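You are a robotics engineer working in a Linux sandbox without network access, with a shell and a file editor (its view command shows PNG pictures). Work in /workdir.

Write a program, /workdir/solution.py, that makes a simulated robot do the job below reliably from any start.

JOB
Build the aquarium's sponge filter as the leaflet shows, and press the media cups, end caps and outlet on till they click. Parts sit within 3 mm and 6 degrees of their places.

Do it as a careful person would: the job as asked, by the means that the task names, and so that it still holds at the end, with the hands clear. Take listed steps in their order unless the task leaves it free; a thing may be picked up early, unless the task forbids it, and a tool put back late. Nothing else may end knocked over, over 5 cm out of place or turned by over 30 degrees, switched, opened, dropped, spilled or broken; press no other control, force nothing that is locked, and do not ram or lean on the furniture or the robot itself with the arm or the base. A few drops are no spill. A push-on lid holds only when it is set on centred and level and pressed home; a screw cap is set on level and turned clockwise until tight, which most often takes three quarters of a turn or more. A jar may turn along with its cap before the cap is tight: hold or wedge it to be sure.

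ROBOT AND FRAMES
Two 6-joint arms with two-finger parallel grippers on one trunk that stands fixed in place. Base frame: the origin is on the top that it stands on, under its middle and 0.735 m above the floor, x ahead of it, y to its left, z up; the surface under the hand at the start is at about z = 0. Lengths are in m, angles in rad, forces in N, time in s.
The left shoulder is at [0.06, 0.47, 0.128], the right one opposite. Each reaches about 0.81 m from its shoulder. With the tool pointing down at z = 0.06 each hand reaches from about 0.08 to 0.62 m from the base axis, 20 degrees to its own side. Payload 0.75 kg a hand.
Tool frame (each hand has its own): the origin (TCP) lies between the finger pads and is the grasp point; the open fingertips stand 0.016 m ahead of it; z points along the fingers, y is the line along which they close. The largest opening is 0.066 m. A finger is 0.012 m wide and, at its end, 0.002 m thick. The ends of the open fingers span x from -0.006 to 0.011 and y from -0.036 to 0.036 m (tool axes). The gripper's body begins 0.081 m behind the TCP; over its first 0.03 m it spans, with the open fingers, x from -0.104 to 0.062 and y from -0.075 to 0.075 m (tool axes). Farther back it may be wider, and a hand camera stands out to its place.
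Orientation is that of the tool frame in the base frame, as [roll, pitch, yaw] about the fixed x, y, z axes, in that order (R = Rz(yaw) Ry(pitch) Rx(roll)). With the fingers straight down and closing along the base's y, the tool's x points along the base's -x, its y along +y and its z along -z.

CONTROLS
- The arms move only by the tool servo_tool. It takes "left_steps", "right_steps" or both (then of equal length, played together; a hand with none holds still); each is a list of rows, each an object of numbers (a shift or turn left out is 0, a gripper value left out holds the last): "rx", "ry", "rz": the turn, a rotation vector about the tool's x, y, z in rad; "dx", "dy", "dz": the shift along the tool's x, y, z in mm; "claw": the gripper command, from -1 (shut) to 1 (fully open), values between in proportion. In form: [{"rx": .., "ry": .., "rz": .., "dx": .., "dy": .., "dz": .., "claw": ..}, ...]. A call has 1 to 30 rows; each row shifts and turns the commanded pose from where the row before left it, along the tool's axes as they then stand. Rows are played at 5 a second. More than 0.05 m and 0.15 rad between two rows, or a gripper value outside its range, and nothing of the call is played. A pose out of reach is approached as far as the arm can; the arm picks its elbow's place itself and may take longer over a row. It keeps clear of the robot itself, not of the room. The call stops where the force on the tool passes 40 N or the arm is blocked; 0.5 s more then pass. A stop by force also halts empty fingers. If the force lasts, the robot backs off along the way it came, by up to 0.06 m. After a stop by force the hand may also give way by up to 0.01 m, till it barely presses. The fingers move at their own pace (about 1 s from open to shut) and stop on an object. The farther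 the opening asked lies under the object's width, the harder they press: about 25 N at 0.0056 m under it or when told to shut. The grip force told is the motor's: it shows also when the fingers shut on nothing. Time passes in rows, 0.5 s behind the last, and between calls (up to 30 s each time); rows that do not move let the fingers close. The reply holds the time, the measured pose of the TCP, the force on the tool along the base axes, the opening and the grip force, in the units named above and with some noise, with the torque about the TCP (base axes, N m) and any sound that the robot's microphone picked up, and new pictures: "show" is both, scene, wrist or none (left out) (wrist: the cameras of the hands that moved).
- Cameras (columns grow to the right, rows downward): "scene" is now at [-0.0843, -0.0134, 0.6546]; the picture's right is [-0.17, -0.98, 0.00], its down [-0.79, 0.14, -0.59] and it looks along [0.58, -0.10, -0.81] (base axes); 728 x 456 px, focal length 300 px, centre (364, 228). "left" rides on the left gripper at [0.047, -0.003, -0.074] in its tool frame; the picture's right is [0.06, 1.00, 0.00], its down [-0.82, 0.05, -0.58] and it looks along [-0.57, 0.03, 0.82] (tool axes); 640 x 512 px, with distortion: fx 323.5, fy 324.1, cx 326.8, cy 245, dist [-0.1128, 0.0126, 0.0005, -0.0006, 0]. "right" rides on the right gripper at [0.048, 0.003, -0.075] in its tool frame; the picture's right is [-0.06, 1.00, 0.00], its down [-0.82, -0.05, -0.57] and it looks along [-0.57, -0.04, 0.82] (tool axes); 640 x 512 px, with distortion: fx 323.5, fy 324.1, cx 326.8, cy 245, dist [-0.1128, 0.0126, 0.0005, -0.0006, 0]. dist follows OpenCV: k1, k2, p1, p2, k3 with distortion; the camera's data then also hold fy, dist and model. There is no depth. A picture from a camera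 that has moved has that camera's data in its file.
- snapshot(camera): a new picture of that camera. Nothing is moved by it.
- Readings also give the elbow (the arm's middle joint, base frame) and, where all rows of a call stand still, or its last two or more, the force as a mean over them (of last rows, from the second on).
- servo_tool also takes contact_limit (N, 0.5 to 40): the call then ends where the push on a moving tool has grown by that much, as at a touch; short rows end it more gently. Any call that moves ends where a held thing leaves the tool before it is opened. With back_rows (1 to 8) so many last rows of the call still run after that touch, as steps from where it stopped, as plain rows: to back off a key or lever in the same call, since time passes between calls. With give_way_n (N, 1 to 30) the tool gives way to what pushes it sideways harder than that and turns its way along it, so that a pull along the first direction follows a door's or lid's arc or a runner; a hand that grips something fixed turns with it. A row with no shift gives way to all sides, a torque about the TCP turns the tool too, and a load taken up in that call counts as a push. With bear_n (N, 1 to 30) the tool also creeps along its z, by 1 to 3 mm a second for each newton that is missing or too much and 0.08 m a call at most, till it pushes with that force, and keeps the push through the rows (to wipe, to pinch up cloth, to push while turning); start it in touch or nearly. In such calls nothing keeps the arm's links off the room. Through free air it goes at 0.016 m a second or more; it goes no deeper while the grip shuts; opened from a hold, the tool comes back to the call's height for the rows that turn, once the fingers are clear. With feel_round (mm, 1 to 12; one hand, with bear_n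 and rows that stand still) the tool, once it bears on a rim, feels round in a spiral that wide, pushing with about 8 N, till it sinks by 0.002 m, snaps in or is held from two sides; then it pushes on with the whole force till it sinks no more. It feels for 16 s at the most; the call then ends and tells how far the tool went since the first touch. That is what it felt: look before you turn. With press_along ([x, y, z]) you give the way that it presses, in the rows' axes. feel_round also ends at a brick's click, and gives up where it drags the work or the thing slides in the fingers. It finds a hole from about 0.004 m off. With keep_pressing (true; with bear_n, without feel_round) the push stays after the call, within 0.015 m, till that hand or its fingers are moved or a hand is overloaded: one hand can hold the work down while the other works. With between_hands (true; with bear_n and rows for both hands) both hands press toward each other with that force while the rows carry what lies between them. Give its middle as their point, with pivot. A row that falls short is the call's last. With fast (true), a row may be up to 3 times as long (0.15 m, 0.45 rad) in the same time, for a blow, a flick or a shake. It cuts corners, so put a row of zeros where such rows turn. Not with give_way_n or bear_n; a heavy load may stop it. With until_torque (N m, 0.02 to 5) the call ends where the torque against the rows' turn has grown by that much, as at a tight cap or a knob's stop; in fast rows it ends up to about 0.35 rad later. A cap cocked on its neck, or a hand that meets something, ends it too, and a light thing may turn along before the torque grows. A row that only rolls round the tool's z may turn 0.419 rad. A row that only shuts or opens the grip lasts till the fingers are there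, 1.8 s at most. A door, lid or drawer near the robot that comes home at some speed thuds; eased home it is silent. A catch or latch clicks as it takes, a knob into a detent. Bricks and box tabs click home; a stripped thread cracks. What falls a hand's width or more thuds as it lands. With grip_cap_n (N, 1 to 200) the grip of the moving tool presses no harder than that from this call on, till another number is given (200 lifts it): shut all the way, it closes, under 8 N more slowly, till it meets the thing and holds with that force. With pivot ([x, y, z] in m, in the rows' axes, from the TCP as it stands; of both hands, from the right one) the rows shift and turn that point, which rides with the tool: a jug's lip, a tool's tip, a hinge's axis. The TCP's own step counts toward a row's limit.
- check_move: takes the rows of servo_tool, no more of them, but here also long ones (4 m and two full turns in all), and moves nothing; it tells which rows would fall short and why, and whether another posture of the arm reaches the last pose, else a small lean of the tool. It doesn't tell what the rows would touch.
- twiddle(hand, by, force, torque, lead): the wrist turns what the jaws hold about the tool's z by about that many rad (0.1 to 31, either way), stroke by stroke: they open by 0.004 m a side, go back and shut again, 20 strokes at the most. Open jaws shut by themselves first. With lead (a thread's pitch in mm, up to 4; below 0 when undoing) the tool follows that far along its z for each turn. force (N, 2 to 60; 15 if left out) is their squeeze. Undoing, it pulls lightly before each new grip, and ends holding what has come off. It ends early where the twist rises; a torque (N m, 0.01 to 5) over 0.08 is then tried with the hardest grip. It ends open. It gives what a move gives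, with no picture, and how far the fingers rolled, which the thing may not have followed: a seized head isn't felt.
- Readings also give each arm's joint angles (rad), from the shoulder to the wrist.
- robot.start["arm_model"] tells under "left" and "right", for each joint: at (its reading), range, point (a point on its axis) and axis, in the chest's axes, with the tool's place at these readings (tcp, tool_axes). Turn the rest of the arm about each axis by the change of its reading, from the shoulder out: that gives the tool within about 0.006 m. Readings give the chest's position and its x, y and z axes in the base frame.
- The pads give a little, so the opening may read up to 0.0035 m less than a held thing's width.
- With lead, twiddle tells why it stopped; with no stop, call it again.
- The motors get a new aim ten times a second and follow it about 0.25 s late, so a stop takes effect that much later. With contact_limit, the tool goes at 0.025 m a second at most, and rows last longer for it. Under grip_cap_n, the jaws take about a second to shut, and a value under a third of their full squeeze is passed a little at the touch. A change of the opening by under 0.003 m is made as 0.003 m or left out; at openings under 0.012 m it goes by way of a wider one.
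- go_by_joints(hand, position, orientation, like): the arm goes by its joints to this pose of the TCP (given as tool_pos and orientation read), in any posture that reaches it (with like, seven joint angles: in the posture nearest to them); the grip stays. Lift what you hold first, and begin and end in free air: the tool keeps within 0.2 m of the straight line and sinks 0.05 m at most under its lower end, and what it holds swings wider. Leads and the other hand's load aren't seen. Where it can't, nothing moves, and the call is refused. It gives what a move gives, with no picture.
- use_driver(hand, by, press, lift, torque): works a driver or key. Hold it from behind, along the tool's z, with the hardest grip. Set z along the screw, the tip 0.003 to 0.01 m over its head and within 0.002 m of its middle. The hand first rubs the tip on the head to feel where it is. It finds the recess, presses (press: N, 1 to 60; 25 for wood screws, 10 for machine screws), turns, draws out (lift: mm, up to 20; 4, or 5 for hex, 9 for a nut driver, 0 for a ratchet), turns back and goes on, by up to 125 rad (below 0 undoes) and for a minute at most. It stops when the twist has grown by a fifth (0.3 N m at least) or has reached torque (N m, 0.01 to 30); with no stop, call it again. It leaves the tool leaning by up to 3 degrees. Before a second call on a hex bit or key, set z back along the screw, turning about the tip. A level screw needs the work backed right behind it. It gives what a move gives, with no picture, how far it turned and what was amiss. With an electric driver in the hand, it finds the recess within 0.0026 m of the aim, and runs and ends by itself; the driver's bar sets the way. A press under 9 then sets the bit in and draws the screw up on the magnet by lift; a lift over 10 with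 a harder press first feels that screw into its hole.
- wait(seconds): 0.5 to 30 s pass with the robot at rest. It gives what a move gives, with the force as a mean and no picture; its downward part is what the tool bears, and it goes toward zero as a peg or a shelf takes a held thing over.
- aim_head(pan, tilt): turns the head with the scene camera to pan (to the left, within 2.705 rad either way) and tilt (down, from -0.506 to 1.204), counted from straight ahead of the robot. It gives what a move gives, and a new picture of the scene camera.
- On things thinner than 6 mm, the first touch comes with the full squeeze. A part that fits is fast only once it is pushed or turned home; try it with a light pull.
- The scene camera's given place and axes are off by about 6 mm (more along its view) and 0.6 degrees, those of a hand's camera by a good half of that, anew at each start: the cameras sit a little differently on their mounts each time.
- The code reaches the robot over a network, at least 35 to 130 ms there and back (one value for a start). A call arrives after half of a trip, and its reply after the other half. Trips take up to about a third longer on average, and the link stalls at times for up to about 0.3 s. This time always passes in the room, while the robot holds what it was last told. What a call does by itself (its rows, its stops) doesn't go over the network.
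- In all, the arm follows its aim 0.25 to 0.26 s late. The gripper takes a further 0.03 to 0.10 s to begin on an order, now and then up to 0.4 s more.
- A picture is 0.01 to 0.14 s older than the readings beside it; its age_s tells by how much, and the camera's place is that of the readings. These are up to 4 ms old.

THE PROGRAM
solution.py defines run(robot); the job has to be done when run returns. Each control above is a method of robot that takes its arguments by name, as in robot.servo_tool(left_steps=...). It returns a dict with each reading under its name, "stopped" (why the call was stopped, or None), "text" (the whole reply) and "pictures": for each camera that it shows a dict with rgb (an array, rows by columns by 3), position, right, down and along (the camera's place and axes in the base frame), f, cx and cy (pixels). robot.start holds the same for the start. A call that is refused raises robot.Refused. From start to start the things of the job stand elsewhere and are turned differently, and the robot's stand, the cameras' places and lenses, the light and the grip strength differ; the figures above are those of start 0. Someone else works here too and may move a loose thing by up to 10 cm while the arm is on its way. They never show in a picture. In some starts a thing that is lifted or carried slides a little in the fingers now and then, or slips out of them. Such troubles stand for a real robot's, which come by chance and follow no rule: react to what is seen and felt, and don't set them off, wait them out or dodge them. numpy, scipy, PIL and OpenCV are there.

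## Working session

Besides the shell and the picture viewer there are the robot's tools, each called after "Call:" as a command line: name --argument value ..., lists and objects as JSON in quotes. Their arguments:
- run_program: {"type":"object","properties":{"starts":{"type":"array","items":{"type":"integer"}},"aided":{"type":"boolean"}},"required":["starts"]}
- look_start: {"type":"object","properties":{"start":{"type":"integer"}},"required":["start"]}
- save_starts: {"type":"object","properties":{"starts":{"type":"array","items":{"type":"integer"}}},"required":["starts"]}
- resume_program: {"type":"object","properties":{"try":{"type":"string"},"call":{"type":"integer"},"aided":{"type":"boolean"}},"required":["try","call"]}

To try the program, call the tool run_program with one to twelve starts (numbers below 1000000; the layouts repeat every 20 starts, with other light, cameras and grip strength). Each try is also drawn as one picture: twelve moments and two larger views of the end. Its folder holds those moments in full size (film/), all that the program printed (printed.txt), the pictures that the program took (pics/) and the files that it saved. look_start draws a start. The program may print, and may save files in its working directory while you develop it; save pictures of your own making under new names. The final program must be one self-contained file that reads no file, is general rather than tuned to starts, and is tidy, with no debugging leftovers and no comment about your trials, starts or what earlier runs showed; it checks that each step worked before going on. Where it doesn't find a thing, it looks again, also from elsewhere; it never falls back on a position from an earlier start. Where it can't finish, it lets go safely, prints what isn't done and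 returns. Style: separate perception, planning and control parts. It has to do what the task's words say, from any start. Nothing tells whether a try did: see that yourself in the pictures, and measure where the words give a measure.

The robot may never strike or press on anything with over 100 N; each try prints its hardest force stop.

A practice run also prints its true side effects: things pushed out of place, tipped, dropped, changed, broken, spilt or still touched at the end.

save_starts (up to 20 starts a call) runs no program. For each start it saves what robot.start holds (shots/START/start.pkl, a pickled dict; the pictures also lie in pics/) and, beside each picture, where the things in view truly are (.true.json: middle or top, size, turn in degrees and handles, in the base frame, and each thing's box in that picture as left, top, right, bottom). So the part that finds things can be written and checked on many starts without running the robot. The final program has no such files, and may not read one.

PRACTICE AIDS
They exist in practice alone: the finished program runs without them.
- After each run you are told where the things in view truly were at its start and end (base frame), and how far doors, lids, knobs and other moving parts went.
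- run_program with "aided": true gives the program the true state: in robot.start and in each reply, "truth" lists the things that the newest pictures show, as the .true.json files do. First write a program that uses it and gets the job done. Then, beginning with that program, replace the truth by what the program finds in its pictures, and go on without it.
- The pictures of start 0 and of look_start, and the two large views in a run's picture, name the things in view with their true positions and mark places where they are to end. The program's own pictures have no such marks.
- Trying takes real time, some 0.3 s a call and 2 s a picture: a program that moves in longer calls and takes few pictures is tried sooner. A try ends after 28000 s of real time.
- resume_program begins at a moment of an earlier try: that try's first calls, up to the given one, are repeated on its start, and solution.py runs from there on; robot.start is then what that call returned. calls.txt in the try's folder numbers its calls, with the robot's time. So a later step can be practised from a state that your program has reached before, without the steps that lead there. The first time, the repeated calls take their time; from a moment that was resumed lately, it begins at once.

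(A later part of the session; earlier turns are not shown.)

```bash
cd /workdir/dev; ls -la; wc -l *.py; cat build.sh; cat p1_geom.py p2_solid.py p3_parts.py
```

```text
total 109168
drwxr-xr-x 2 agent agent      4096 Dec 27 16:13 .
drwxr-xr-x 8 agent agent      4096 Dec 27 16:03 ..
-rw-r--r-- 1 agent agent 111604944 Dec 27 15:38 ba.pkl
-rw-r--r-- 1 agent agent      1486 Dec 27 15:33 ba1.py
-rw-r--r-- 1 agent agent      3545 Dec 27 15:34 ba2.py
-rw-r--r-- 1 agent agent      2003 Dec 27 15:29 base.py
-rwxr-xr-x 1 agent agent       199 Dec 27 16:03 build.sh
-rw-r--r-- 1 agent agent      1239 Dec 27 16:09 col1.py
-rw-r--r-- 1 agent agent      2474 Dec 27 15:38 errmodel.py
-rw-r--r-- 1 agent agent      6222 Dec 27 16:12 exp1.py
-rw-r--r-- 1 agent agent      1544 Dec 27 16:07 exp2.py
-rw-r--r-- 1 agent agent      1267 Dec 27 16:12 find1.py
-rw-r--r-- 1 agent agent       688 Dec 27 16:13 find2.py
-rw-r--r-- 1 agent agent      3224 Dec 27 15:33 fit_finger.py
-rw-r--r-- 1 agent agent      3306 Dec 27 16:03 harness.py
-rw-r--r-- 1 agent agent      1851 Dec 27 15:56 lag1.py
-rw-r--r-- 1 agent agent       421 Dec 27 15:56 lag2.py
-rw-r--r-- 1 agent agent      1234 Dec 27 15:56 lag3.py
-rw-r--r-- 1 agent agent      2375 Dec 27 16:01 lag4.py
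-rwxr-xr-x 1 agent agent       884 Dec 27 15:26 mont.py
-rw-r--r-- 1 agent agent       466 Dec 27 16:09 off.py
-rw-r--r-- 1 agent agent      5538 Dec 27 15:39 offline.py
-rwxr-xr-x 1 agent agent       709 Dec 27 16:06 ov.py
-rw-r--r-- 1 agent agent      2872 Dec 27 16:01 p1_geom.py
-rw-r--r-- 1 agent agent      5178 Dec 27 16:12 p2_solid.py
-rw-r--r-- 1 agent agent      6844 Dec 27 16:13 p3_parts.py
-rw-r--r-- 1 agent agent     12565 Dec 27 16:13 p4_edges.py
-rw-r--r-- 1 agent agent      9265 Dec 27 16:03 p5_belief.py
-rw-r--r-- 1 agent agent      6096 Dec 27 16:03 p6_world.py
-rw-r--r-- 1 agent agent      7387 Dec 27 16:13 p7_find.py
-rw-r--r-- 1 agent agent      5722 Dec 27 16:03 p8_plan.py
-rw-r--r-- 1 agent agent      3774 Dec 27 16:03 p9_control.py
-rw-r--r-- 1 agent agent       672 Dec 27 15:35 show_ba.py
    19 ba1.py
    48 ba2.py
    42 base.py
    20 col1.py
    43 errmodel.py
    83 exp1.py
    16 exp2.py
    16 find1.py
     9 find2.py
    53 fit_finger.py
    54 harness.py
    28 lag1.py
     5 lag2.py
    17 lag3.py
    39 lag4.py
    18 mont.py
     6 off.py
    82 offline.py
    10 ov.py
    99 p1_geom.py
   101 p2_solid.py
   125 p3_parts.py
   237 p4_edges.py
   214 p5_belief.py
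   126 p6_world.py
   136 p7_find.py
   118 p8_plan.py
    78 p9_control.py
     8 show_ba.py
  1850 total
#!/bin/bash
# build.sh [extra files]: concatenates the pieces into solution.py
cd /workdir/dev; cat p[0-9a-z]_*.py "$@" > ../solution.py; python3 -m py_compile ../solution.py && wc -l ../solution.py
import copy
from collections import namedtuple

import cv2
import numpy as np
from scipy import ndimage
from scipy.linalg import block_diag
from scipy.spatial import ConvexHull
from scipy.spatial.transform import Rotation

MM = 1e-3
DEG = np.pi / 180
X, Y, Z = np.eye(3)


# ======================================================================
# Geometry.  Poses are 4 x 4 matrices; a twist is (shift, turn).
# ======================================================================

def unit(v):
    return v / np.maximum(np.linalg.norm(v, axis=-1, keepdims=True), 1e-12)


def skew(v):
    return np.array([[0, -v[2], v[1]], [v[2], 0, -v[0]], [-v[1], v[0], 0]])


def turn(vector):
    """Rotation matrix of a rotation vector."""
    return cv2.Rodrigues(np.asarray(vector, float))[0]


def turn_vector(rotation):
    return Rotation.from_matrix(rotation).as_rotvec()


def turn_between(a, b):
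    """The shortest rotation that takes direction a to direction b."""
    axis = np.cross(a, b)
    return turn(unit(axis) * np.arctan2(np.linalg.norm(axis), a @ b))


def pose(position=(0, 0, 0), rotation=np.eye(3)):
    result = np.eye(4)
    result[:3, :3], result[:3, 3] = rotation, position
    return result


def inverse(frame):
    return pose(-frame[:3, :3].T @ frame[:3, 3], frame[:3, :3].T)


def transform(frame, points):
    """Points (n x 3) carried by one frame, or by each of a stack of frames."""
    moved = np.asarray(points) @ np.swapaxes(frame[..., :3, :3], -1, -2)
    return moved + (frame[:3, 3] if frame.ndim == 2 else frame[..., None, :3, 3])


def shifted(frame, shift):
    result = frame.copy()
    result[..., :3, 3] += shift
    return result


def about(axis, angle):
    """A pose, or a stack of them, turned about a unit axis through the origin."""
    angle, cross = np.asarray(angle)[..., None, None], np.pad(skew(axis), (0, 1))
    return np.eye(4) + np.sin(angle) * cross + (1 - np.cos(angle)) * cross @ cross


def nudged(frame, twist):
    """The frame shifted, and turned about its own origin, in its parent's axes."""
    return pose(frame[:3, 3] + twist[:3], turn(twist[3:]) @ frame[:3, :3])


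def twist_between(start, end):
    """The twist for which nudged(start, twist) is end."""
    return np.r_[end[:3, 3] - start[:3, 3], turn_vector(end[:3, :3] @ start[:3, :3].T)]


def lever(offset):
    """Maps a twist about one point to the twist about a point this far from it."""
    result = np.eye(6)
    result[:3, 3:] = -skew(offset)
    return result


def both(rotation):
    """The rotation applied to both halves of a twist."""
    return np.kron(np.eye(2), rotation)


def spread(shift, angle):
    """Covariance of a twist from standard deviations in mm and degrees."""
    return np.diag(np.r_[np.ones(3) * shift * MM, np.ones(3) * angle * DEG] ** 2)


def tilt_of(frame):
    return np.arccos(np.clip(frame[2, 2], -1, 1))


# ======================================================================
# Models: every thing is a few convex solids of known size and colour.
# ======================================================================

# Paints as (brightness, greenness, blueness), counted from the board's: see shade().
LOOKS = {
    "room": (0.15, -0.15, 0.05), "unsure": (-0.6, -0.05, 0.1), "board": (0, 0, 0),
    "wood": (-0.05, -0.43, -0.25), "bore": (-0.9, -0.41, -0.2), "finger": (-1.25, -0.1, 0.05),
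    "black": (-1.08, -0.06, 0.14), "slate": (-0.7, -0.06, 0.18), "media": (-0.25, -0.09, 0),
    "green": (-0.6, 1.1, -0.32), "deep green": (-1.6, 1.0, -0.2), "clear green": (-0.18, 0.37, -0.16),
    "blue": (-0.52, 0.6, 0.7), "deep blue": (-1.35, 0.44, 0.69),
}
PAINTS, SHADES = list(LOOKS), np.array(list(LOOKS.values()), np.float32)
FAR = 30 * MM


class Solid:
    """A convex solid, with the planes of its faces and the edges between them."""

    def __init__(self, points, paint, top=None):
        points = np.asarray(points, float)
        hull = ConvexHull(points)
        planes, face = np.unique(hull.equations.round(6) + 0.0, axis=0, return_inverse=True)
        face = face.ravel()
        self.normals, self.offsets = planes[:, :3], -planes[:, 3]
        self.paint = np.where(self.normals[:, 2] > 0.99, PAINTS.index(top or paint), PAINTS.index(paint))
        edges = [(*np.delete(hull.simplices[i], k), face[i], face[j])
                 for i, row in enumerate(hull.neighbors) for k, j in enumerate(row)
                 if i < j and face[i] != face[j]]
        edges = np.array(edges)
        self.ends, self.sides = points[edges[:, :2]], edges[:, 2:]
        self.triangles, self.faces = points[hull.simplices], face
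        self.centre = (points.min(0) + points.max(0)) / 2
        self.radius = np.linalg.norm(points - self.centre, axis=1).max()

    def moved(self, frame):
        """A copy of the solid, carried to another place."""
        other = copy.copy(self)
        other.normals = self.normals @ frame[:3, :3].T
        other.offsets = self.offsets + other.normals @ frame[:3, 3]
        other.ends, other.triangles, other.centre = (
            transform(frame, p) for p in (self.ends, self.triangles, self.centre))
        return other

    def skin(self, spacing):
        """Points spread over the surface, with the corners among them."""
        n = int(2 * self.radius / spacing) + 2
        shares = np.array([(i, j, n - i - j) for i in range(n + 1) for j in range(n + 1 - i)]) / n
        corners = np.unique(self.triangles.reshape(-1, 3), axis=0)
        points = np.vstack([corners, (shares @ self.triangles).reshape(-1, 3)])
        chosen = np.unique(np.floor(points / spacing), axis=0, return_index=True)[1]
        return points[np.union1d(chosen, np.arange(8))]

    def gap(self, points):
        """Distance of points from the solid (below zero inside it), up to FAR."""
        result = np.full(points.shape[:-1], FAR)
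        near = ((points - self.centre) ** 2).sum(-1) < (self.radius + FAR) ** 2
        result[near] = (points[near] @ self.normals.T - self.offsets).max(1).clip(None, FAR)
        return result

    def outline(self, eye):
        """The edges that show from the eye: the contour, and where two paints meet."""
        facing = (self.normals @ eye > self.offsets)[self.sides]
        paints = self.paint[self.sides]
        contour = facing[:, 0] != facing[:, 1]
        return self.ends[contour | (facing.all(1) & (paints[:, 0] != paints[:, 1]))]

    def cast(self, eye, rays):
        """For unit rays from the eye: which of them hit, how far off, and on what paint."""
        to_centre = self.centre - eye
        near = np.flatnonzero(to_centre @ to_centre - (rays @ to_centre) ** 2 < self.radius ** 2)
        slope = rays[near] @ self.normals.T
        with np.errstate(divide="ignore", invalid="ignore"):
            reach = (self.offsets - self.normals @ eye) / slope
        entry = np.where(slope < 0, reach, -np.inf)
        face, depth = entry.argmax(1), entry.max(1, initial=-np.inf)
        hit = (depth > 0) & (depth < np.where(slope >= 0, reach, np.inf).min(1, initial=np.inf))
        return near[hit], depth[hit], self.paint[face[hit]]


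def lathe(rings, paint, top=None, sides=40):
    """A solid of revolution from (radius, height) pairs in mm."""
    angles = np.arange(sides) * 2 * np.pi / sides
    points = [(r * np.cos(a), r * np.sin(a), z) for r, z in rings for a in angles]
    return Solid(np.array(points) * MM, paint, top)


def disc(radius, height, paint):
    """The look of a hole in a flat face."""
    return lathe([(radius, height - 0.05), (radius, height + 0.05)], paint)


def box(low, high, paint, top=None, rounding=0.0):
    """A box between two corners in mm, with its edges rounded."""
    corners = np.array([(x, y, z) for x in (-1, 1) for y in (-1, 1) for z in (-1, 1)])
    middle, half = np.add(low, high) / 2, np.subtract(high, low) / 2 - rounding
    fan = unit(np.array([(i, j, 3 - i - j) for i in range(4) for j in range(4 - i)], float))
    points = middle + corners[:, None] * (half + rounding * fan)
    return Solid(points.reshape(-1, 3) * MM, paint, top)


class Shape:
    """Solids in a common frame, and points on them for checks of clearance."""

    def __init__(self, solids, spacing=8):
        self.solids = solids
        self.points = np.vstack([solid.skin(spacing * MM) for solid in solids])
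        self.centre = (self.points.min(0) + self.points.max(0)) / 2
        self.reach = np.linalg.norm(self.points - self.centre, axis=1).max()


Grip = namedtuple("Grip", "point width spins cost")


def grip_at(height, width, cost=0.0, spins=range(0, 360, 15), aside=0.0):
    """A place to take a part (mm), and the turns about its axis that the jaws may have (degrees)."""
    return Grip(np.array([aside, 0, height]) * MM, width * MM, np.array(spins) * DEG, cost)


class Kind(Shape):
    """A sort of thing.  Its frame is in the middle of its underside, z along its axis.

    `lying` lists how else it can rest than upright, as (tilt, roll about its axis) in degrees.
    A keyed thing is one that does not look the same from all round.
    """

    def __init__(self, name, count, paint, solids, grips=(), lying=(), keyed=False, spacing=8):
        super().__init__(solids, spacing)
        self.name, self.count, self.paint = name, count, PAINTS.index(paint)
        self.grips, self.keyed = grips, keyed
        turns = [about(Y, tilt * DEG) @ about(Z, roll * DEG) for tilt, roll in ((0, 0), *lying)]
        self.rests = [self._set_down(frame) for frame in turns]
        self.samples = self._sample_surface(int(100 + 1200 * self.reach))

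    def _sample_surface(self, count):
        """Points spread evenly over the outer surface, with their normals and paints."""
        corners = np.vstack([solid.triangles for solid in self.solids])
        areas = np.linalg.norm(np.cross(corners[:, 1] - corners[:, 0], corners[:, 2] - corners[:, 0]), axis=1)
        random = np.random.default_rng(0)
        chosen = np.searchsorted(np.cumsum(areas), (np.arange(count) + 0.5) / count * areas.sum())
        points = np.einsum("nk,nkj->nj", random.dirichlet(np.ones(3), count), corners[chosen])
        normals = np.vstack([solid.normals[solid.faces] for solid in self.solids])[chosen]
        paints = np.concatenate([solid.paint[solid.faces] for solid in self.solids])[chosen]
        outer = np.min([solid.gap(points + 0.5 * MM * normals) for solid in self.solids], 0) > 0
        return points[outer], normals[outer], paints[outer]

    def _set_down(self, frame):
        """The turned part standing on z = 0, with its middle over the origin."""
        middle, lowest = transform(frame, self.centre), transform(frame, self.points)[:, 2].min()
        return shifted(frame, -np.r_[middle[:2], lowest])


BOARD_TOP = 9 * MM
STUD_PITCH = 64.2
SPOUT = pose((0, 0, 22.6 * MM), turn(-Y * np.pi / 2))

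FOOT = Kind("foot", 1, "slate", [box((-34.9, -100, 0), (34.9, 100, 24.2), "slate", rounding=5)] + [
    solid.moved(pose((0, y * MM, 0))) for y in (-STUD_PITCH, 0, STUD_PITCH)
    for solid in (lathe([(7.9, 24.2), (7.9, 33.1), (6.6, 34.4)], "green"), disc(4.9, 34.4, "slate"))
], keyed=True)
CUP = Kind("media cup", 2, "slate", [
    lathe([(25, 0), (25, 10)], "slate"), lathe([(24.4, 10), (24.4, 18)], "unsure"),
    lathe([(24.4, 18), (24.4, 34)], "media"), lathe([(25, 34), (25, 46)], "slate"), disc(8.3, 46, "black"),
], [grip_at(36, 50), grip_at(26, 50, 1)], [(90, 0)])
TUBE = Kind("lift tube", 1, "clear green", [
    lathe([(13.3, 0), (13.3, 16.4), (9.7, 20)], "black"),
    lathe([(8.7, 20), (8.7, 159), (7.7, 160)], "clear green"),
], [grip_at(80, 17.4), grip_at(60, 17.4, 0.5), grip_at(100, 17.4, 1), grip_at(125, 17.4, 3)], [(91.8, 0)])
STRAINER = Kind("strainer", 2, "green", [
    lathe([(6.6, 0), (7.6, 1), (7.6, 11.5)], "green"), lathe([(13.9, 11.5), (13.9, 15.2)], "green"),
    lathe([(7.9, 15.2), (7.9, 85.2), (6.8, 86.3)], "green"),
], [grip_at(45, 15.8), grip_at(60, 15.8, 0.5), grip_at(74, 15.8, 1.5)], [(94.8, 0), (68, 0)])
SPONGE = Kind("sponge", 2, "blue", [
    lathe([(25.7, 0), (25.7, 60.2)], "blue"), disc(8.3, 60.2, "deep blue"), disc(8.3, 0, "deep blue"),
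], [grip_at(42, 51.4), grip_at(30, 51.4, 0.5)], [(90, 0)])
CAP = Kind("end cap", 2, "black", [lathe([(13.85, 0), (13.85, 16.3), (12.2, 18)], "black")],
           [grip_at(11, 27.7)], [(90, 0)])
OUTLET = Kind("outlet", 1, "green", [
    lathe([(13.5, 0), (13.5, 31.1), (9.6, 35)], "green"), disc(9.1, 0, "deep green"),
    lathe([(8.25, 0), (8.25, 26.1)], "green").moved(SPOUT), disc(6.7, 26.1, "black").moved(SPOUT),
], [grip_at(22.6, 27, spins=(0, 180)), grip_at(22.6, 39.6, spins=(-102, -90, -78, 78, 90, 102), aside=-6.3)],
    [(90, 102), (90, -102), (180, 0)], keyed=True)
BLOCK = Kind("block", 2, "wood", [box((-20.1, -20.1, 0), (20.1, 20.1, 13.6), "wood"), disc(9, 13.6, "bore")],
             keyed=True)
BOARD = Kind("board", 1, "board", [box((-162, -439.5, -9), (162, 439.5, 0), "board")], keyed=True, spacing=40)
PARTS = (CUP, TUBE, STRAINER, SPONGE, CAP, OUTLET)

TABLE = Shape([box((-150, -700, -20), (800, 700, 0), "wood")], 400)
LEAFLET_ROOM = Shape([Solid(np.array([(x, y, z) for y in (-440, 440) for x, z in (
    (174, -9), (295, 265), (400, 265), (400, -9))]) * MM, "room")], 200)

Step = namedtuple("Step", "kind seat depth clicks")


def steps_for(kind, studs, height, depth, clicks):
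    """Where parts belong in the foot's frame, and how far they slide on to get there (mm)."""
    return [Step(kind, pose(np.array([0, stud * STUD_PITCH, height]) * MM), depth * MM, clicks)
            for stud in studs]


STEPS = (steps_for(CUP, (1, -1), 24.2, 10.2, True) + steps_for(TUBE, (0,), 24.2, 10.2, False)
         + steps_for(STRAINER, (1, -1), 58.7, 11.5, False) + steps_for(SPONGE, (1, -1), 73.9, 71.1, False)
         + steps_for(CAP, (1, -1), 134.5, 10.5, True) + steps_for(OUTLET, (0,), 172.2, 12, True))


def finger(side):
    """One finger in the tool's frame with the jaws shut: blade, root and knuckle."""
    tip = [(x, y, 16.6) for x in (-2.4, 7.6) for y in (0, 1.6)]
    waist = [(-21.6, 5.3, -36.6), (-21.6, 20, -36.6), (18.2, 5.3, -36.6), (18.2, 25.1, -36.6)]
    root = [(x, y, -74) for x in (-35, 19.7) for y in (9.1, 29)]
    knuckle = [(16.1 + 10.9 * np.cos(a), y, 10.9 * np.sin(a) - 50)
               for a in np.arange(16) * np.pi / 8 for y in (6.5, 30.5)]
    return Shape([Solid(np.array(corners) * (MM, side * MM, MM), "finger")
                  for corners in (tip + waist, waist + root, knuckle)], 7)


FINGERS = {side: finger(side) for side in (-1, 1)}
WIDEST = 66 * MM
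PAD = np.array([2.6, 0, 11]) * MM
PALM = Shape([box(low, high, "unsure") for low, high in (
    ((-28, -76, -112), (28, 76, -77)), ((30, -16, -102), (64, 16, -72)),
    ((-106, -38, -155), (-25, 38, -84)), ((-32, -35, -225), (32, 35, -112)))], 12)
FOREARM = Shape([box((-38, -45, -30), (38, 45, 320), "unsure")], 25)
UPPER_ARM = Shape([box((-85, -60, -40), (45, 60, 330), "unsure")], 40)
```

```bash
cd /workdir/dev; cat p4_edges.py p5_belief.py
```

```text
# ======================================================================
# Perception, part 1: matching a model's outline to a picture.
# ======================================================================

PIXEL_CENTRE = 0.5
FEWEST_EDGE_POINTS = 10
EDGE_NOISE = 0.6


def shade(rgb):
    """Brightness and two hue measures, whose differences do not depend on the light."""
    r, g, b = np.moveaxis(np.log(np.asarray(rgb, np.float32) + 10), -1, 0)
    return np.stack([(r + g + b) / 3, 1.6 * (g - r), 1.3 * (b - g)], -1)


class Picture:
    """An image with its lens, and the camera's pose as the robot reports it."""

    def __init__(self, camera, data):
        self.camera = camera
        self.rgb = np.asarray(data["rgb"], np.float32)
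        self.size = np.array(self.rgb.shape[1::-1])
        self.focal = np.array([data["f"], data.get("fy", data["f"])])
        self.centre = np.array([data["cx"], data["cy"]]) - PIXEL_CENTRE
        self.dist = np.array(data.get("dist", np.zeros(5)), float)
        axes = np.array([data["right"], data["down"], data["along"]], float).T
        self.reported = pose(data["position"], Rotation.from_matrix(axes).as_matrix())
        self.shades = shade(self.rgb)
        self._gradients = {}

    def _warp(self, xy):
        k1, k2, p1, p2, k3 = self.dist
        x, y = xy[..., 0], xy[..., 1]
        r2 = np.minimum(x * x + y * y, 3.0)
        radial = 1 + r2 * (k1 + r2 * (k2 + r2 * k3))
        return np.stack([x * radial + 2 * p1 * x * y + p2 * (r2 + 2 * x * x),
                         y * radial + 2 * p2 * x * y + p1 * (r2 + 2 * y * y)], -1)

    def project(self, points):
        """Pixels of points in the camera's frame."""
        return self._warp(points[..., :2] / np.maximum(points[..., 2:], 1e-4)) * self.focal + self.centre

    def rays(self, pixels):
        """Unit rays through pixels, in the camera's frame."""
        seen = (pixels - self.centre) / self.focal
        xy = seen.copy()
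        for _ in range(10 if self.dist.any() else 0):
            xy += seen - self._warp(xy)
        return unit(np.concatenate([xy, np.ones_like(xy[..., :1])], -1))

    def inside(self, pixels, margin=3):
        return ((pixels > margin) & (pixels < self.size - 1 - margin)).all(-1)

    def sample(self, pixels):
        pixels = pixels.astype(np.float32)
        return cv2.remap(self.rgb, pixels[..., 0], pixels[..., 1], cv2.INTER_CUBIC,
                         borderMode=cv2.BORDER_REPLICATE).clip(0)

    def gradients(self, blur):
        """Slopes of the shades to the right and downward, scaled to the height of a step."""
        if blur not in self._gradients:
            smooth = cv2.GaussianBlur(self.shades, (0, 0), blur) * (2.5 * np.hypot(blur, 0.8) / 8)
            slopes = np.stack([cv2.Sobel(smooth, -1, 1, 0), cv2.Sobel(smooth, -1, 0, 1)], 2)
            slopes[[0, -1]] = slopes[:, [0, -1]] = 0
            self._gradients[blur] = slopes
        return self._gradients[blur]


def cast(things, rays):
    """First hits of camera rays on things, given as (solids, pose in the camera's frame).

    Returns for each ray the index of the thing (-1 for none), the distance and the paint.
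    """
    which, paint = np.full(len(rays), -1), np.zeros(len(rays), int)
    depth = np.full(len(rays), np.inf)
    for index, (solids, frame) in enumerate(things):
        eye, local = inverse(frame)[:3, 3], rays @ frame[:3, :3]
        for solid in solids:
            hit, distance, colour = solid.cast(eye, local)
            nearer = distance < depth[hit]
            hit = hit[nearer]
            which[hit], depth[hit], paint[hit] = index, distance[nearer], colour[nearer]
    return which, depth, paint


class Outline:
    """Points on the visible edges of one thing, each with the step in colour to expect."""

    def __init__(self, picture, solids, frame, others, spacing=2.0, most=200):
        self.picture = picture
        eye = inverse(frame)[:3, 3]
        ends = np.concatenate([solid.outline(eye) for solid in solids])
        points, along = self._spread(ends, frame, spacing, most)
        seen = transform(frame, points)
        pixels = picture.project(seen)
        tangent = unit(picture.project(seen + 1e-5 * along @ frame[:3, :3].T) - pixels)
        normals = tangent[:, ::-1] * (1, -1)
        probes = pixels[:, None] + normals[:, None] * np.array([-2.0, -0.4, 0.4, 2.0])[:, None]
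        hits = cast([(solids, frame)] + others, picture.rays(probes.reshape(-1, 2)))
        which, depth, paint = (h.reshape(-1, 4) for h in hits)
        step = SHADES[paint[:, 2]] - SHADES[paint[:, 1]]
        keep = (((which[:, 1:3] == 0).any(1))
                & (depth[:, 1:3].max(1) > np.linalg.norm(seen, axis=1) - 1.5 * MM)
                & (paint[:, 0] == paint[:, 1]) & (paint[:, 2] == paint[:, 3])
                & (paint != PAINTS.index("unsure")).all(1) & (np.linalg.norm(step, axis=1) > 0.3))
        self.points, self.pixels, self.normals = points[keep], pixels[keep], normals[keep]
        self.step, self.paints = step[keep], paint[keep, 1:3]

    def _spread(self, ends, frame, spacing, most):
        """Evenly spaced points (and directions) on those parts of the edges that are in view."""
        cuts = np.ceil(np.linalg.norm(ends[:, 1] - ends[:, 0], axis=1) / (6 * MM)).astype(int)
        edge = np.repeat(np.arange(len(ends)), cuts)
        piece = (ends[edge, 1] - ends[edge, 0]) / cuts[edge, None]
        start = ends[edge, 0] + piece * (np.arange(len(edge)) - (np.cumsum(cuts) - cuts)[edge])[:, None]
        a, b = (self.picture.project(transform(frame, p)) for p in (start, start + piece))
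        length = np.linalg.norm(b - a, axis=1) * (self.picture.inside(a) & self.picture.inside(b))
        total = np.cumsum(length)
        spacing = max(spacing, total[-1] / (2 * most))
        marks = np.arange(spacing / 2, total[-1], spacing)
        at = np.searchsorted(total, marks)
        share = 1 - (total[at] - marks) / length[at]
        return start[at] + share[:, None] * piece[at], unit(piece[at])

    def __len__(self):
        return len(self.points)

    def motion(self, frame):
        """How each point moves in the picture (px) for a twist of the thing: n x 2 x 6."""
        seen = transform(frame, self.points)
        moved = self.picture.project(seen[:, None] + 1e-6 * np.eye(3)) - self.picture.project(seen)[:, None]
        shift = moved.transpose(0, 2, 1) / 1e-6
        return np.concatenate([shift, np.cross((seen - frame[:3, 3])[:, None], shift)], 2)

    def _likeness(self, found, step):
        """From 0 to 1: how well steps of shade found in the picture answer the expected ones."""
        size = np.linalg.norm(step, axis=-1)
        along = (found * step).sum(-1) / size
        agree = along / (np.linalg.norm(found, axis=-1) + 0.03)
        return np.tanh(np.clip(along, 0, None) / (0.45 * size)) * np.clip(2 * agree - 0.7, 0, 1)

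    def rate(self, moves, chosen, blur):
        """Mean likeness of the chosen points under each of many trial moves (trials x n x 2)."""
        at = np.clip(np.rint(self.pixels[chosen] + moves), 0, self.picture.size - 1).astype(int)
        slopes = self.picture.gradients(blur)[at[..., 1], at[..., 0]]
        n = self.normals[chosen, :, None].astype(np.float32)
        across = slopes[:, :, 0] * n[:, 0] + slopes[:, :, 1] * n[:, 1]
        askew = slopes[:, :, 0] * n[:, 1] - slopes[:, :, 1] * n[:, 0]
        a2, b2 = (across ** 2).sum(-1), (askew ** 2).sum(-1)
        return (self._likeness(across, self.step[chosen]) * (a2 / (a2 + 2 * b2 + 1e-6))).mean(1)

    def search(self, reach):
        """Likeness of the edges found along each normal, and their exact offsets (px)."""
        offsets = np.arange(-2 * reach - 6, 2 * reach + 7) / 2
        line = self.pixels[:, None] + offsets[:, None] * self.normals[:, None]
        side = self.normals[:, None, ::-1] * (1, -1)
        profile = sum(self.picture.sample(line + s * side) for s in (-1, 0, 1)) / 3
        tones = ndimage.uniform_filter1d(shade(profile), 3, axis=1)
        likeness = self._likeness(np.roll(tones, -3, 1) - np.roll(tones, 3, 1), self.step[:, None])
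        rise = np.roll(profile, -3, 1) - np.roll(profile, 3, 1)
        slope = ndimage.gaussian_filter1d(profile, 1.3, axis=1, order=1)
        before, here, after = ((np.roll(slope, s, 1) * rise).sum(2) for s in (1, 0, -1))
        peak = (here > 0) & (here >= before) & (here > after)
        exact = offsets + peak * 0.25 * (before - after) / np.minimum(before - 2 * here + after, -1e-6)
        return (likeness * peak * self.picture.inside(line, 1))[:, 6:-6], exact[:, 6:-6]


class Match:
    """The pose of a thing in the camera's frame, fitted to the picture's edges.

    It starts from an expected pose and its covariance.  `quality` is the share of the
    outline that was found; `info` and `pull` are the normal equations of the edges alone.
    """

    def __init__(self, picture, solids, frame, covariance, others):
        self.frame, self.quality, self.count, self.good = frame, 0.0, 0, False
        self.info, self.pull, self.surprise = np.zeros((6, 6)), np.zeros(6), 0.0
        covariance = covariance + spread(0.15, 0.15)
        prior = np.linalg.inv(covariance)
        outline = Outline(picture, solids, frame, others)
        if len(outline) < FEWEST_EDGE_POINTS:
            return
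        self.frame = nudged(frame, self._rough(outline, frame, np.linalg.cholesky(covariance)))
        for reach, widths in ((5, (3.0, 2.0, 1.4, 1.0)), (3, (1.4, 1.0, 0.7, 0.7))):
            outline = Outline(picture, solids, self.frame, others)
            if len(outline) < FEWEST_EDGE_POINTS:
                self.quality = 0.0
                return
            self._refine(outline, prior, twist_between(self.frame, frame), reach, widths)
        miss = twist_between(frame, self.frame)
        self.surprise = np.sqrt(miss @ prior @ miss)

    def evidence(self):
        """The pose that the edges alone speak for, and rows that weigh a twist away from it."""
        scale = np.sqrt(np.diag(spread(1, 1)))
        sizes, modes = np.linalg.eigh(self.info * np.outer(scale, scale))
        sizes, modes = sizes[sizes > 0.02], modes[:, sizes > 0.02]
        twist = scale * (modes @ (modes.T @ (scale * self.pull) / sizes))
        return (modes * np.sqrt(sizes)).T / scale, nudged(self.frame, twist)

    @staticmethod
    def _rough(outline, frame, root):
        """The best of many random twists, narrowed down from blurred to sharp edges."""
        random = np.random.default_rng(0)
        chosen = np.unique(np.linspace(0, len(outline) - 1, 70).astype(int))
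        motion = (outline.motion(frame)[chosen] @ root).reshape(-1, 6)
        _, sizes, modes = np.linalg.svd(motion / np.sqrt(len(chosen)), full_matrices=False)
        if sizes[0] < 0.7:
            return np.zeros(6)
        motion = (motion @ modes.T).astype(np.float32)
        blurs = (4, 2, 1) if sizes[0] > 8 else (2, 1) if sizes[0] > 2 else (1,)
        count = int(np.clip(12 * np.prod(1 + 1.2 * sizes / blurs[0]), 200, 5000))
        trials = random.normal(size=(count, 6)) * np.where(sizes > blurs[0] / 3, 1.35, 0)
        for blur in blurs + (1,):
            moves = (trials.astype(np.float32) @ motion.T).reshape(len(trials), -1, 2)
            merit = outline.rate(moves, chosen, blur) - 0.004 * (trials ** 2).sum(1)
            best = trials[np.argsort(-merit)[:20]]
            jitter = random.normal(size=(25, 20, 6)) * np.minimum(0.6 * blur / sizes, 0.6)
            trials = np.vstack([best, (best + jitter).reshape(-1, 6)])
        return root @ modes.T @ best[0]

    def _refine(self, outline, prior, to_expected, reach, widths):
        """Robust least squares on the edges near the outline."""
        likeness, offsets = outline.search(reach)
        slopes = np.einsum("nk,nkj->nj", outline.normals, outline.motion(self.frame))
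        twist, rows = np.zeros(6), np.arange(len(outline))
        for width in widths:
            misses = offsets - (slopes @ twist)[:, None]
            weights = likeness * np.exp(-0.5 * (misses / width) ** 2)
            pick = weights.argmax(1)
            weight, offset = weights[rows, pick], offsets[rows, pick]
            weighted = slopes.T * (weight / EDGE_NOISE ** 2)
            self.info, pull = weighted @ slopes, weighted @ offset
            twist = np.linalg.solve(self.info + prior, pull + prior @ to_expected)
        self.frame, self.pull = nudged(self.frame, twist), pull - self.info @ twist
        self.quality, self.count = np.minimum(weight / 0.5, 1).mean(), len(outline)


# ======================================================================
# Perception, part 2: one Kalman filter for the poses of arms, cameras and things.
# ======================================================================

class Belief:
    """The joint uncertainty of its members.  It also stands for the base frame."""

    pose = np.eye(4)

    def __init__(self):
        self.covariance, self.members = np.zeros((0, 0)), []

    def enrol(self, member, covariance):
        first = len(self.covariance)
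        self.covariance = block_diag(self.covariance, covariance)
        self.members.append(member)
        return slice(first, len(self.covariance))

    def slopes(self):
        return np.zeros((6, len(self.covariance)))

    def restate(self, slot, slopes, noise=0.0):
        """Makes the errors in a slot a linear function of all present errors, plus noise."""
        self.covariance[slot] = slopes @ self.covariance
        self.covariance[:, slot] = self.covariance @ slopes.T
        self.covariance[slot, slot] += noise

    def update(self, measure, noise):
        """Takes in a measurement; measure() gives its slopes and what is still unexplained."""
        total = np.zeros(len(self.covariance))
        for _ in range(3):
            slopes, miss = measure()
            shared = self.covariance @ slopes.T
            gain = np.linalg.solve(slopes @ shared + noise, shared.T).T
            change = gain @ (miss + slopes @ total) - total
            total += change
            for member in self.members:
                member.correct(change[member.slot])
        self.covariance -= gain @ shared.T
        self.covariance = (self.covariance + self.covariance.T) / 2


class Frame:
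    """A frame with an uncertain pose in its parent."""

    def __init__(self, belief, parent, local, covariance):
        self.belief, self.parent, self.local = belief, parent, local
        self.slot = belief.enrol(self, covariance)

    @property
    def pose(self):
        return self.parent.pose @ self.local

    def correct(self, change):
        self.local = nudged(self.local, change)

    def slopes(self):
        """How the pose in the base frame depends on the filter's errors."""
        axes = self.parent.pose[:3, :3]
        result = lever(axes @ self.local[:3, 3]) @ self.parent.slopes()
        result[:, self.slot] += both(axes)
        return result

    def seen_from(self, other):
        """The pose in another frame, and its slopes."""
        own, base = self.pose, other.pose
        slopes = self.slopes() - lever(own[:3, 3] - base[:3, 3]) @ other.slopes()
        return inverse(base) @ own, both(base[:3, :3].T) @ slopes

    def doubt_from(self, other):
        slopes = self.seen_from(other)[1]
        return slopes @ self.belief.covariance @ slopes.T

    def measure(self, other, local, rows, noise):
        """Takes in that the pose in another frame is `local`, as far as `rows` tell it."""
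        def explain():
            expected, slopes = self.seen_from(other)
            return rows @ slopes, rows @ twist_between(expected, local)
        self.belief.update(explain, noise)

    def attach(self, parent):
        """From now on the frame moves with another parent."""
        self.local, slopes = self.seen_from(parent)
        self.belief.restate(self.slot, slopes)
        self.parent = parent

    def place(self, parent, local, covariance):
        """Forgets the old pose for a new one."""
        self.parent, self.local = parent, local
        self.belief.restate(self.slot, self.belief.slopes(), covariance)

    def loosen(self, covariance, pivot=np.zeros(3)):
        """Allows for a move of this size, in the parent's axes and about a point of the frame."""
        carry = lever(-self.local[:3, :3] @ pivot)
        self.belief.covariance[self.slot, self.slot] += carry @ covariance @ carry.T

    def fade(self, kept, covariance):
        """Lets part of a passing error go, and a new one come."""
        slopes = self.belief.slopes()
        slopes[:, self.slot] = kept * np.eye(6)
        self.belief.restate(self.slot, slopes, (1 - kept ** 2) * covariance)
        self.local = nudged(np.eye(4), kept * twist_between(np.eye(4), self.local))


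class Body(Frame):
    """A thing in the room."""

    def __init__(self, kind, belief, parent, local, covariance):
        super().__init__(belief, parent, local, covariance)
        self.kind = kind


class Chain:
    """The kinematics of an arm: waist, shoulder, elbow, forearm roll, wrist and tool roll."""

    AXES = (Z, Y, Y, Z, Y, Z)
    LOW = np.array([-150, -60, 24, -150, 14, -165]) * DEG
    HIGH = np.array([150, 75, 155, 150, 119, 165]) * DEG

    def __init__(self, model, chest):
        joints = np.array(model["point"] + [model["tcp"]])[[1, 3, 5, 7]] + chest
        self.shoulder = joints[0]
        self.upper, self.fore, self.hand = np.linalg.norm(np.diff(joints, axis=0), axis=1)

    def frames(self, angles):
        """The frame behind each joint, and that of the tool; for one posture or a stack."""
        frame, result = pose(self.shoulder), []
        for index, length in enumerate((0, 0, self.upper, 0, self.fore, 0)):
            frame = frame @ pose(length * Z) @ about(self.AXES[index], angles[..., index])
            result.append(frame)
        return result + [frame @ pose(self.hand * Z)]

    def tool(self, angles):
        return self.frames(angles)[-1]

    def solve(self, tool):
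        """Joint angles, elbow up, for one pose or a stack.  Out of reach the arm stretches."""
        wrist = tool[..., :3, 3] - self.hand * tool[..., :3, 2] - self.shoulder
        x, y, z = np.moveaxis(wrist, -1, 0)
        cosine = (x * x + y * y + z * z - self.upper ** 2 - self.fore ** 2) / (2 * self.upper * self.fore)
        waist, elbow = np.arctan2(y, x), np.arccos(np.clip(cosine, -1, 1))
        shoulder = (np.arctan2(np.hypot(x, y), z)
                    - np.arctan2(self.fore * np.sin(elbow), self.upper + self.fore * np.cos(elbow)))
        rest = about(Y, -shoulder - elbow) @ about(Z, -waist) @ tool
        return np.stack([waist, shoulder, elbow, np.arctan2(rest[..., 1, 2], rest[..., 0, 2]),
                         np.arccos(np.clip(rest[..., 2, 2], -1, 1)),
                         np.arctan2(rest[..., 2, 1], -rest[..., 2, 0])], -1)

    def room(self, angles):
        """How far the joint nearest to its limit is from it."""
        return np.minimum(angles - self.LOW, self.HIGH - angles).min(-1)

    def jacobian(self, angles):
        *joints, tool = self.frames(angles)
        axes = np.array([frame[:3, :3] @ axis for frame, axis in zip(joints, self.AXES)])
        arms = tool[:3, 3] - np.array([frame[:3, 3] for frame in joints])
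        return np.hstack([np.cross(axes, arms), axes]).T

    def weight(self, angles):
        """Rough torque of the arm's weight on each joint, as a share of its largest."""
        _, upper, fore, _, hand, _, _ = self.frames(angles)
        lean = [np.cross(frame[..., :3, 2], -Z) for frame in (upper, fore, hand)]
        loads = (0.55 * lean[0] + 0.35 * lean[1] + 0.1 * lean[2], 0.8 * lean[1] + 0.2 * lean[2], lean[2])
        result = np.zeros(np.shape(angles))
        for joint, frame, load in zip((1, 2, 4), (upper, fore, hand), loads):
            result[..., joint] = (frame[..., :3, 1] * load).sum(-1)
        return result


class Linkage:
    """Where an arm truly is: offsets and sag of its joints, shifts of its base and tool."""

    PRIOR = np.diag(np.r_[[2 * DEG] * 3, [3 * DEG] * 3, [0.5 * DEG] * 6, [6 * MM] * 3, [1.5 * MM] * 3] ** 2)

    def __init__(self, belief, chain):
        self.belief, self.chain, self.errors = belief, chain, np.zeros(len(self.PRIOR))
        self.slot = belief.enrol(self, self.PRIOR)
        self.set(np.zeros(6))

    def set(self, read):
        """Takes the joint angles as they are read."""
        offsets, sag, base, tool = np.split(self.errors, [6, 12, 15])
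        self.read, self.weight = read, self.chain.weight(read)
        self.angles = read + offsets + sag * self.weight
        self.pose = pose(base) @ self.chain.tool(self.angles) @ pose(tool)
        self._slopes = None

    def correct(self, change):
        self.errors += change
        self.set(self.read)

    def slopes(self):
        if self._slopes is None:
            joints, shift = self.chain.jacobian(self.angles), np.eye(6, 3)
            self._slopes = np.hstack([joints, joints * self.weight, shift, shift @ self.pose[:3, :3]])
        result = self.belief.slopes()
        result[:, self.slot] = self._slopes
        return result

    def solve(self, frame):
        """The true joint angles for a pose, or a stack of them."""
        return self.chain.solve(pose(-self.errors[12:15]) @ frame @ pose(-self.errors[15:]))

    def frames(self, angles):
        """The true frames of upper arm, forearm and tool at true joint angles."""
        _, upper, _, fore, _, _, tool = (pose(self.errors[12:15]) @ f for f in self.chain.frames(angles))
        return upper, fore, tool @ pose(self.errors[15:])

    def as_read(self, angles):
        """What the joints would read at these true angles."""
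        rough = angles - self.errors[:6]
        return rough - self.errors[6:12] * self.chain.weight(rough)
```

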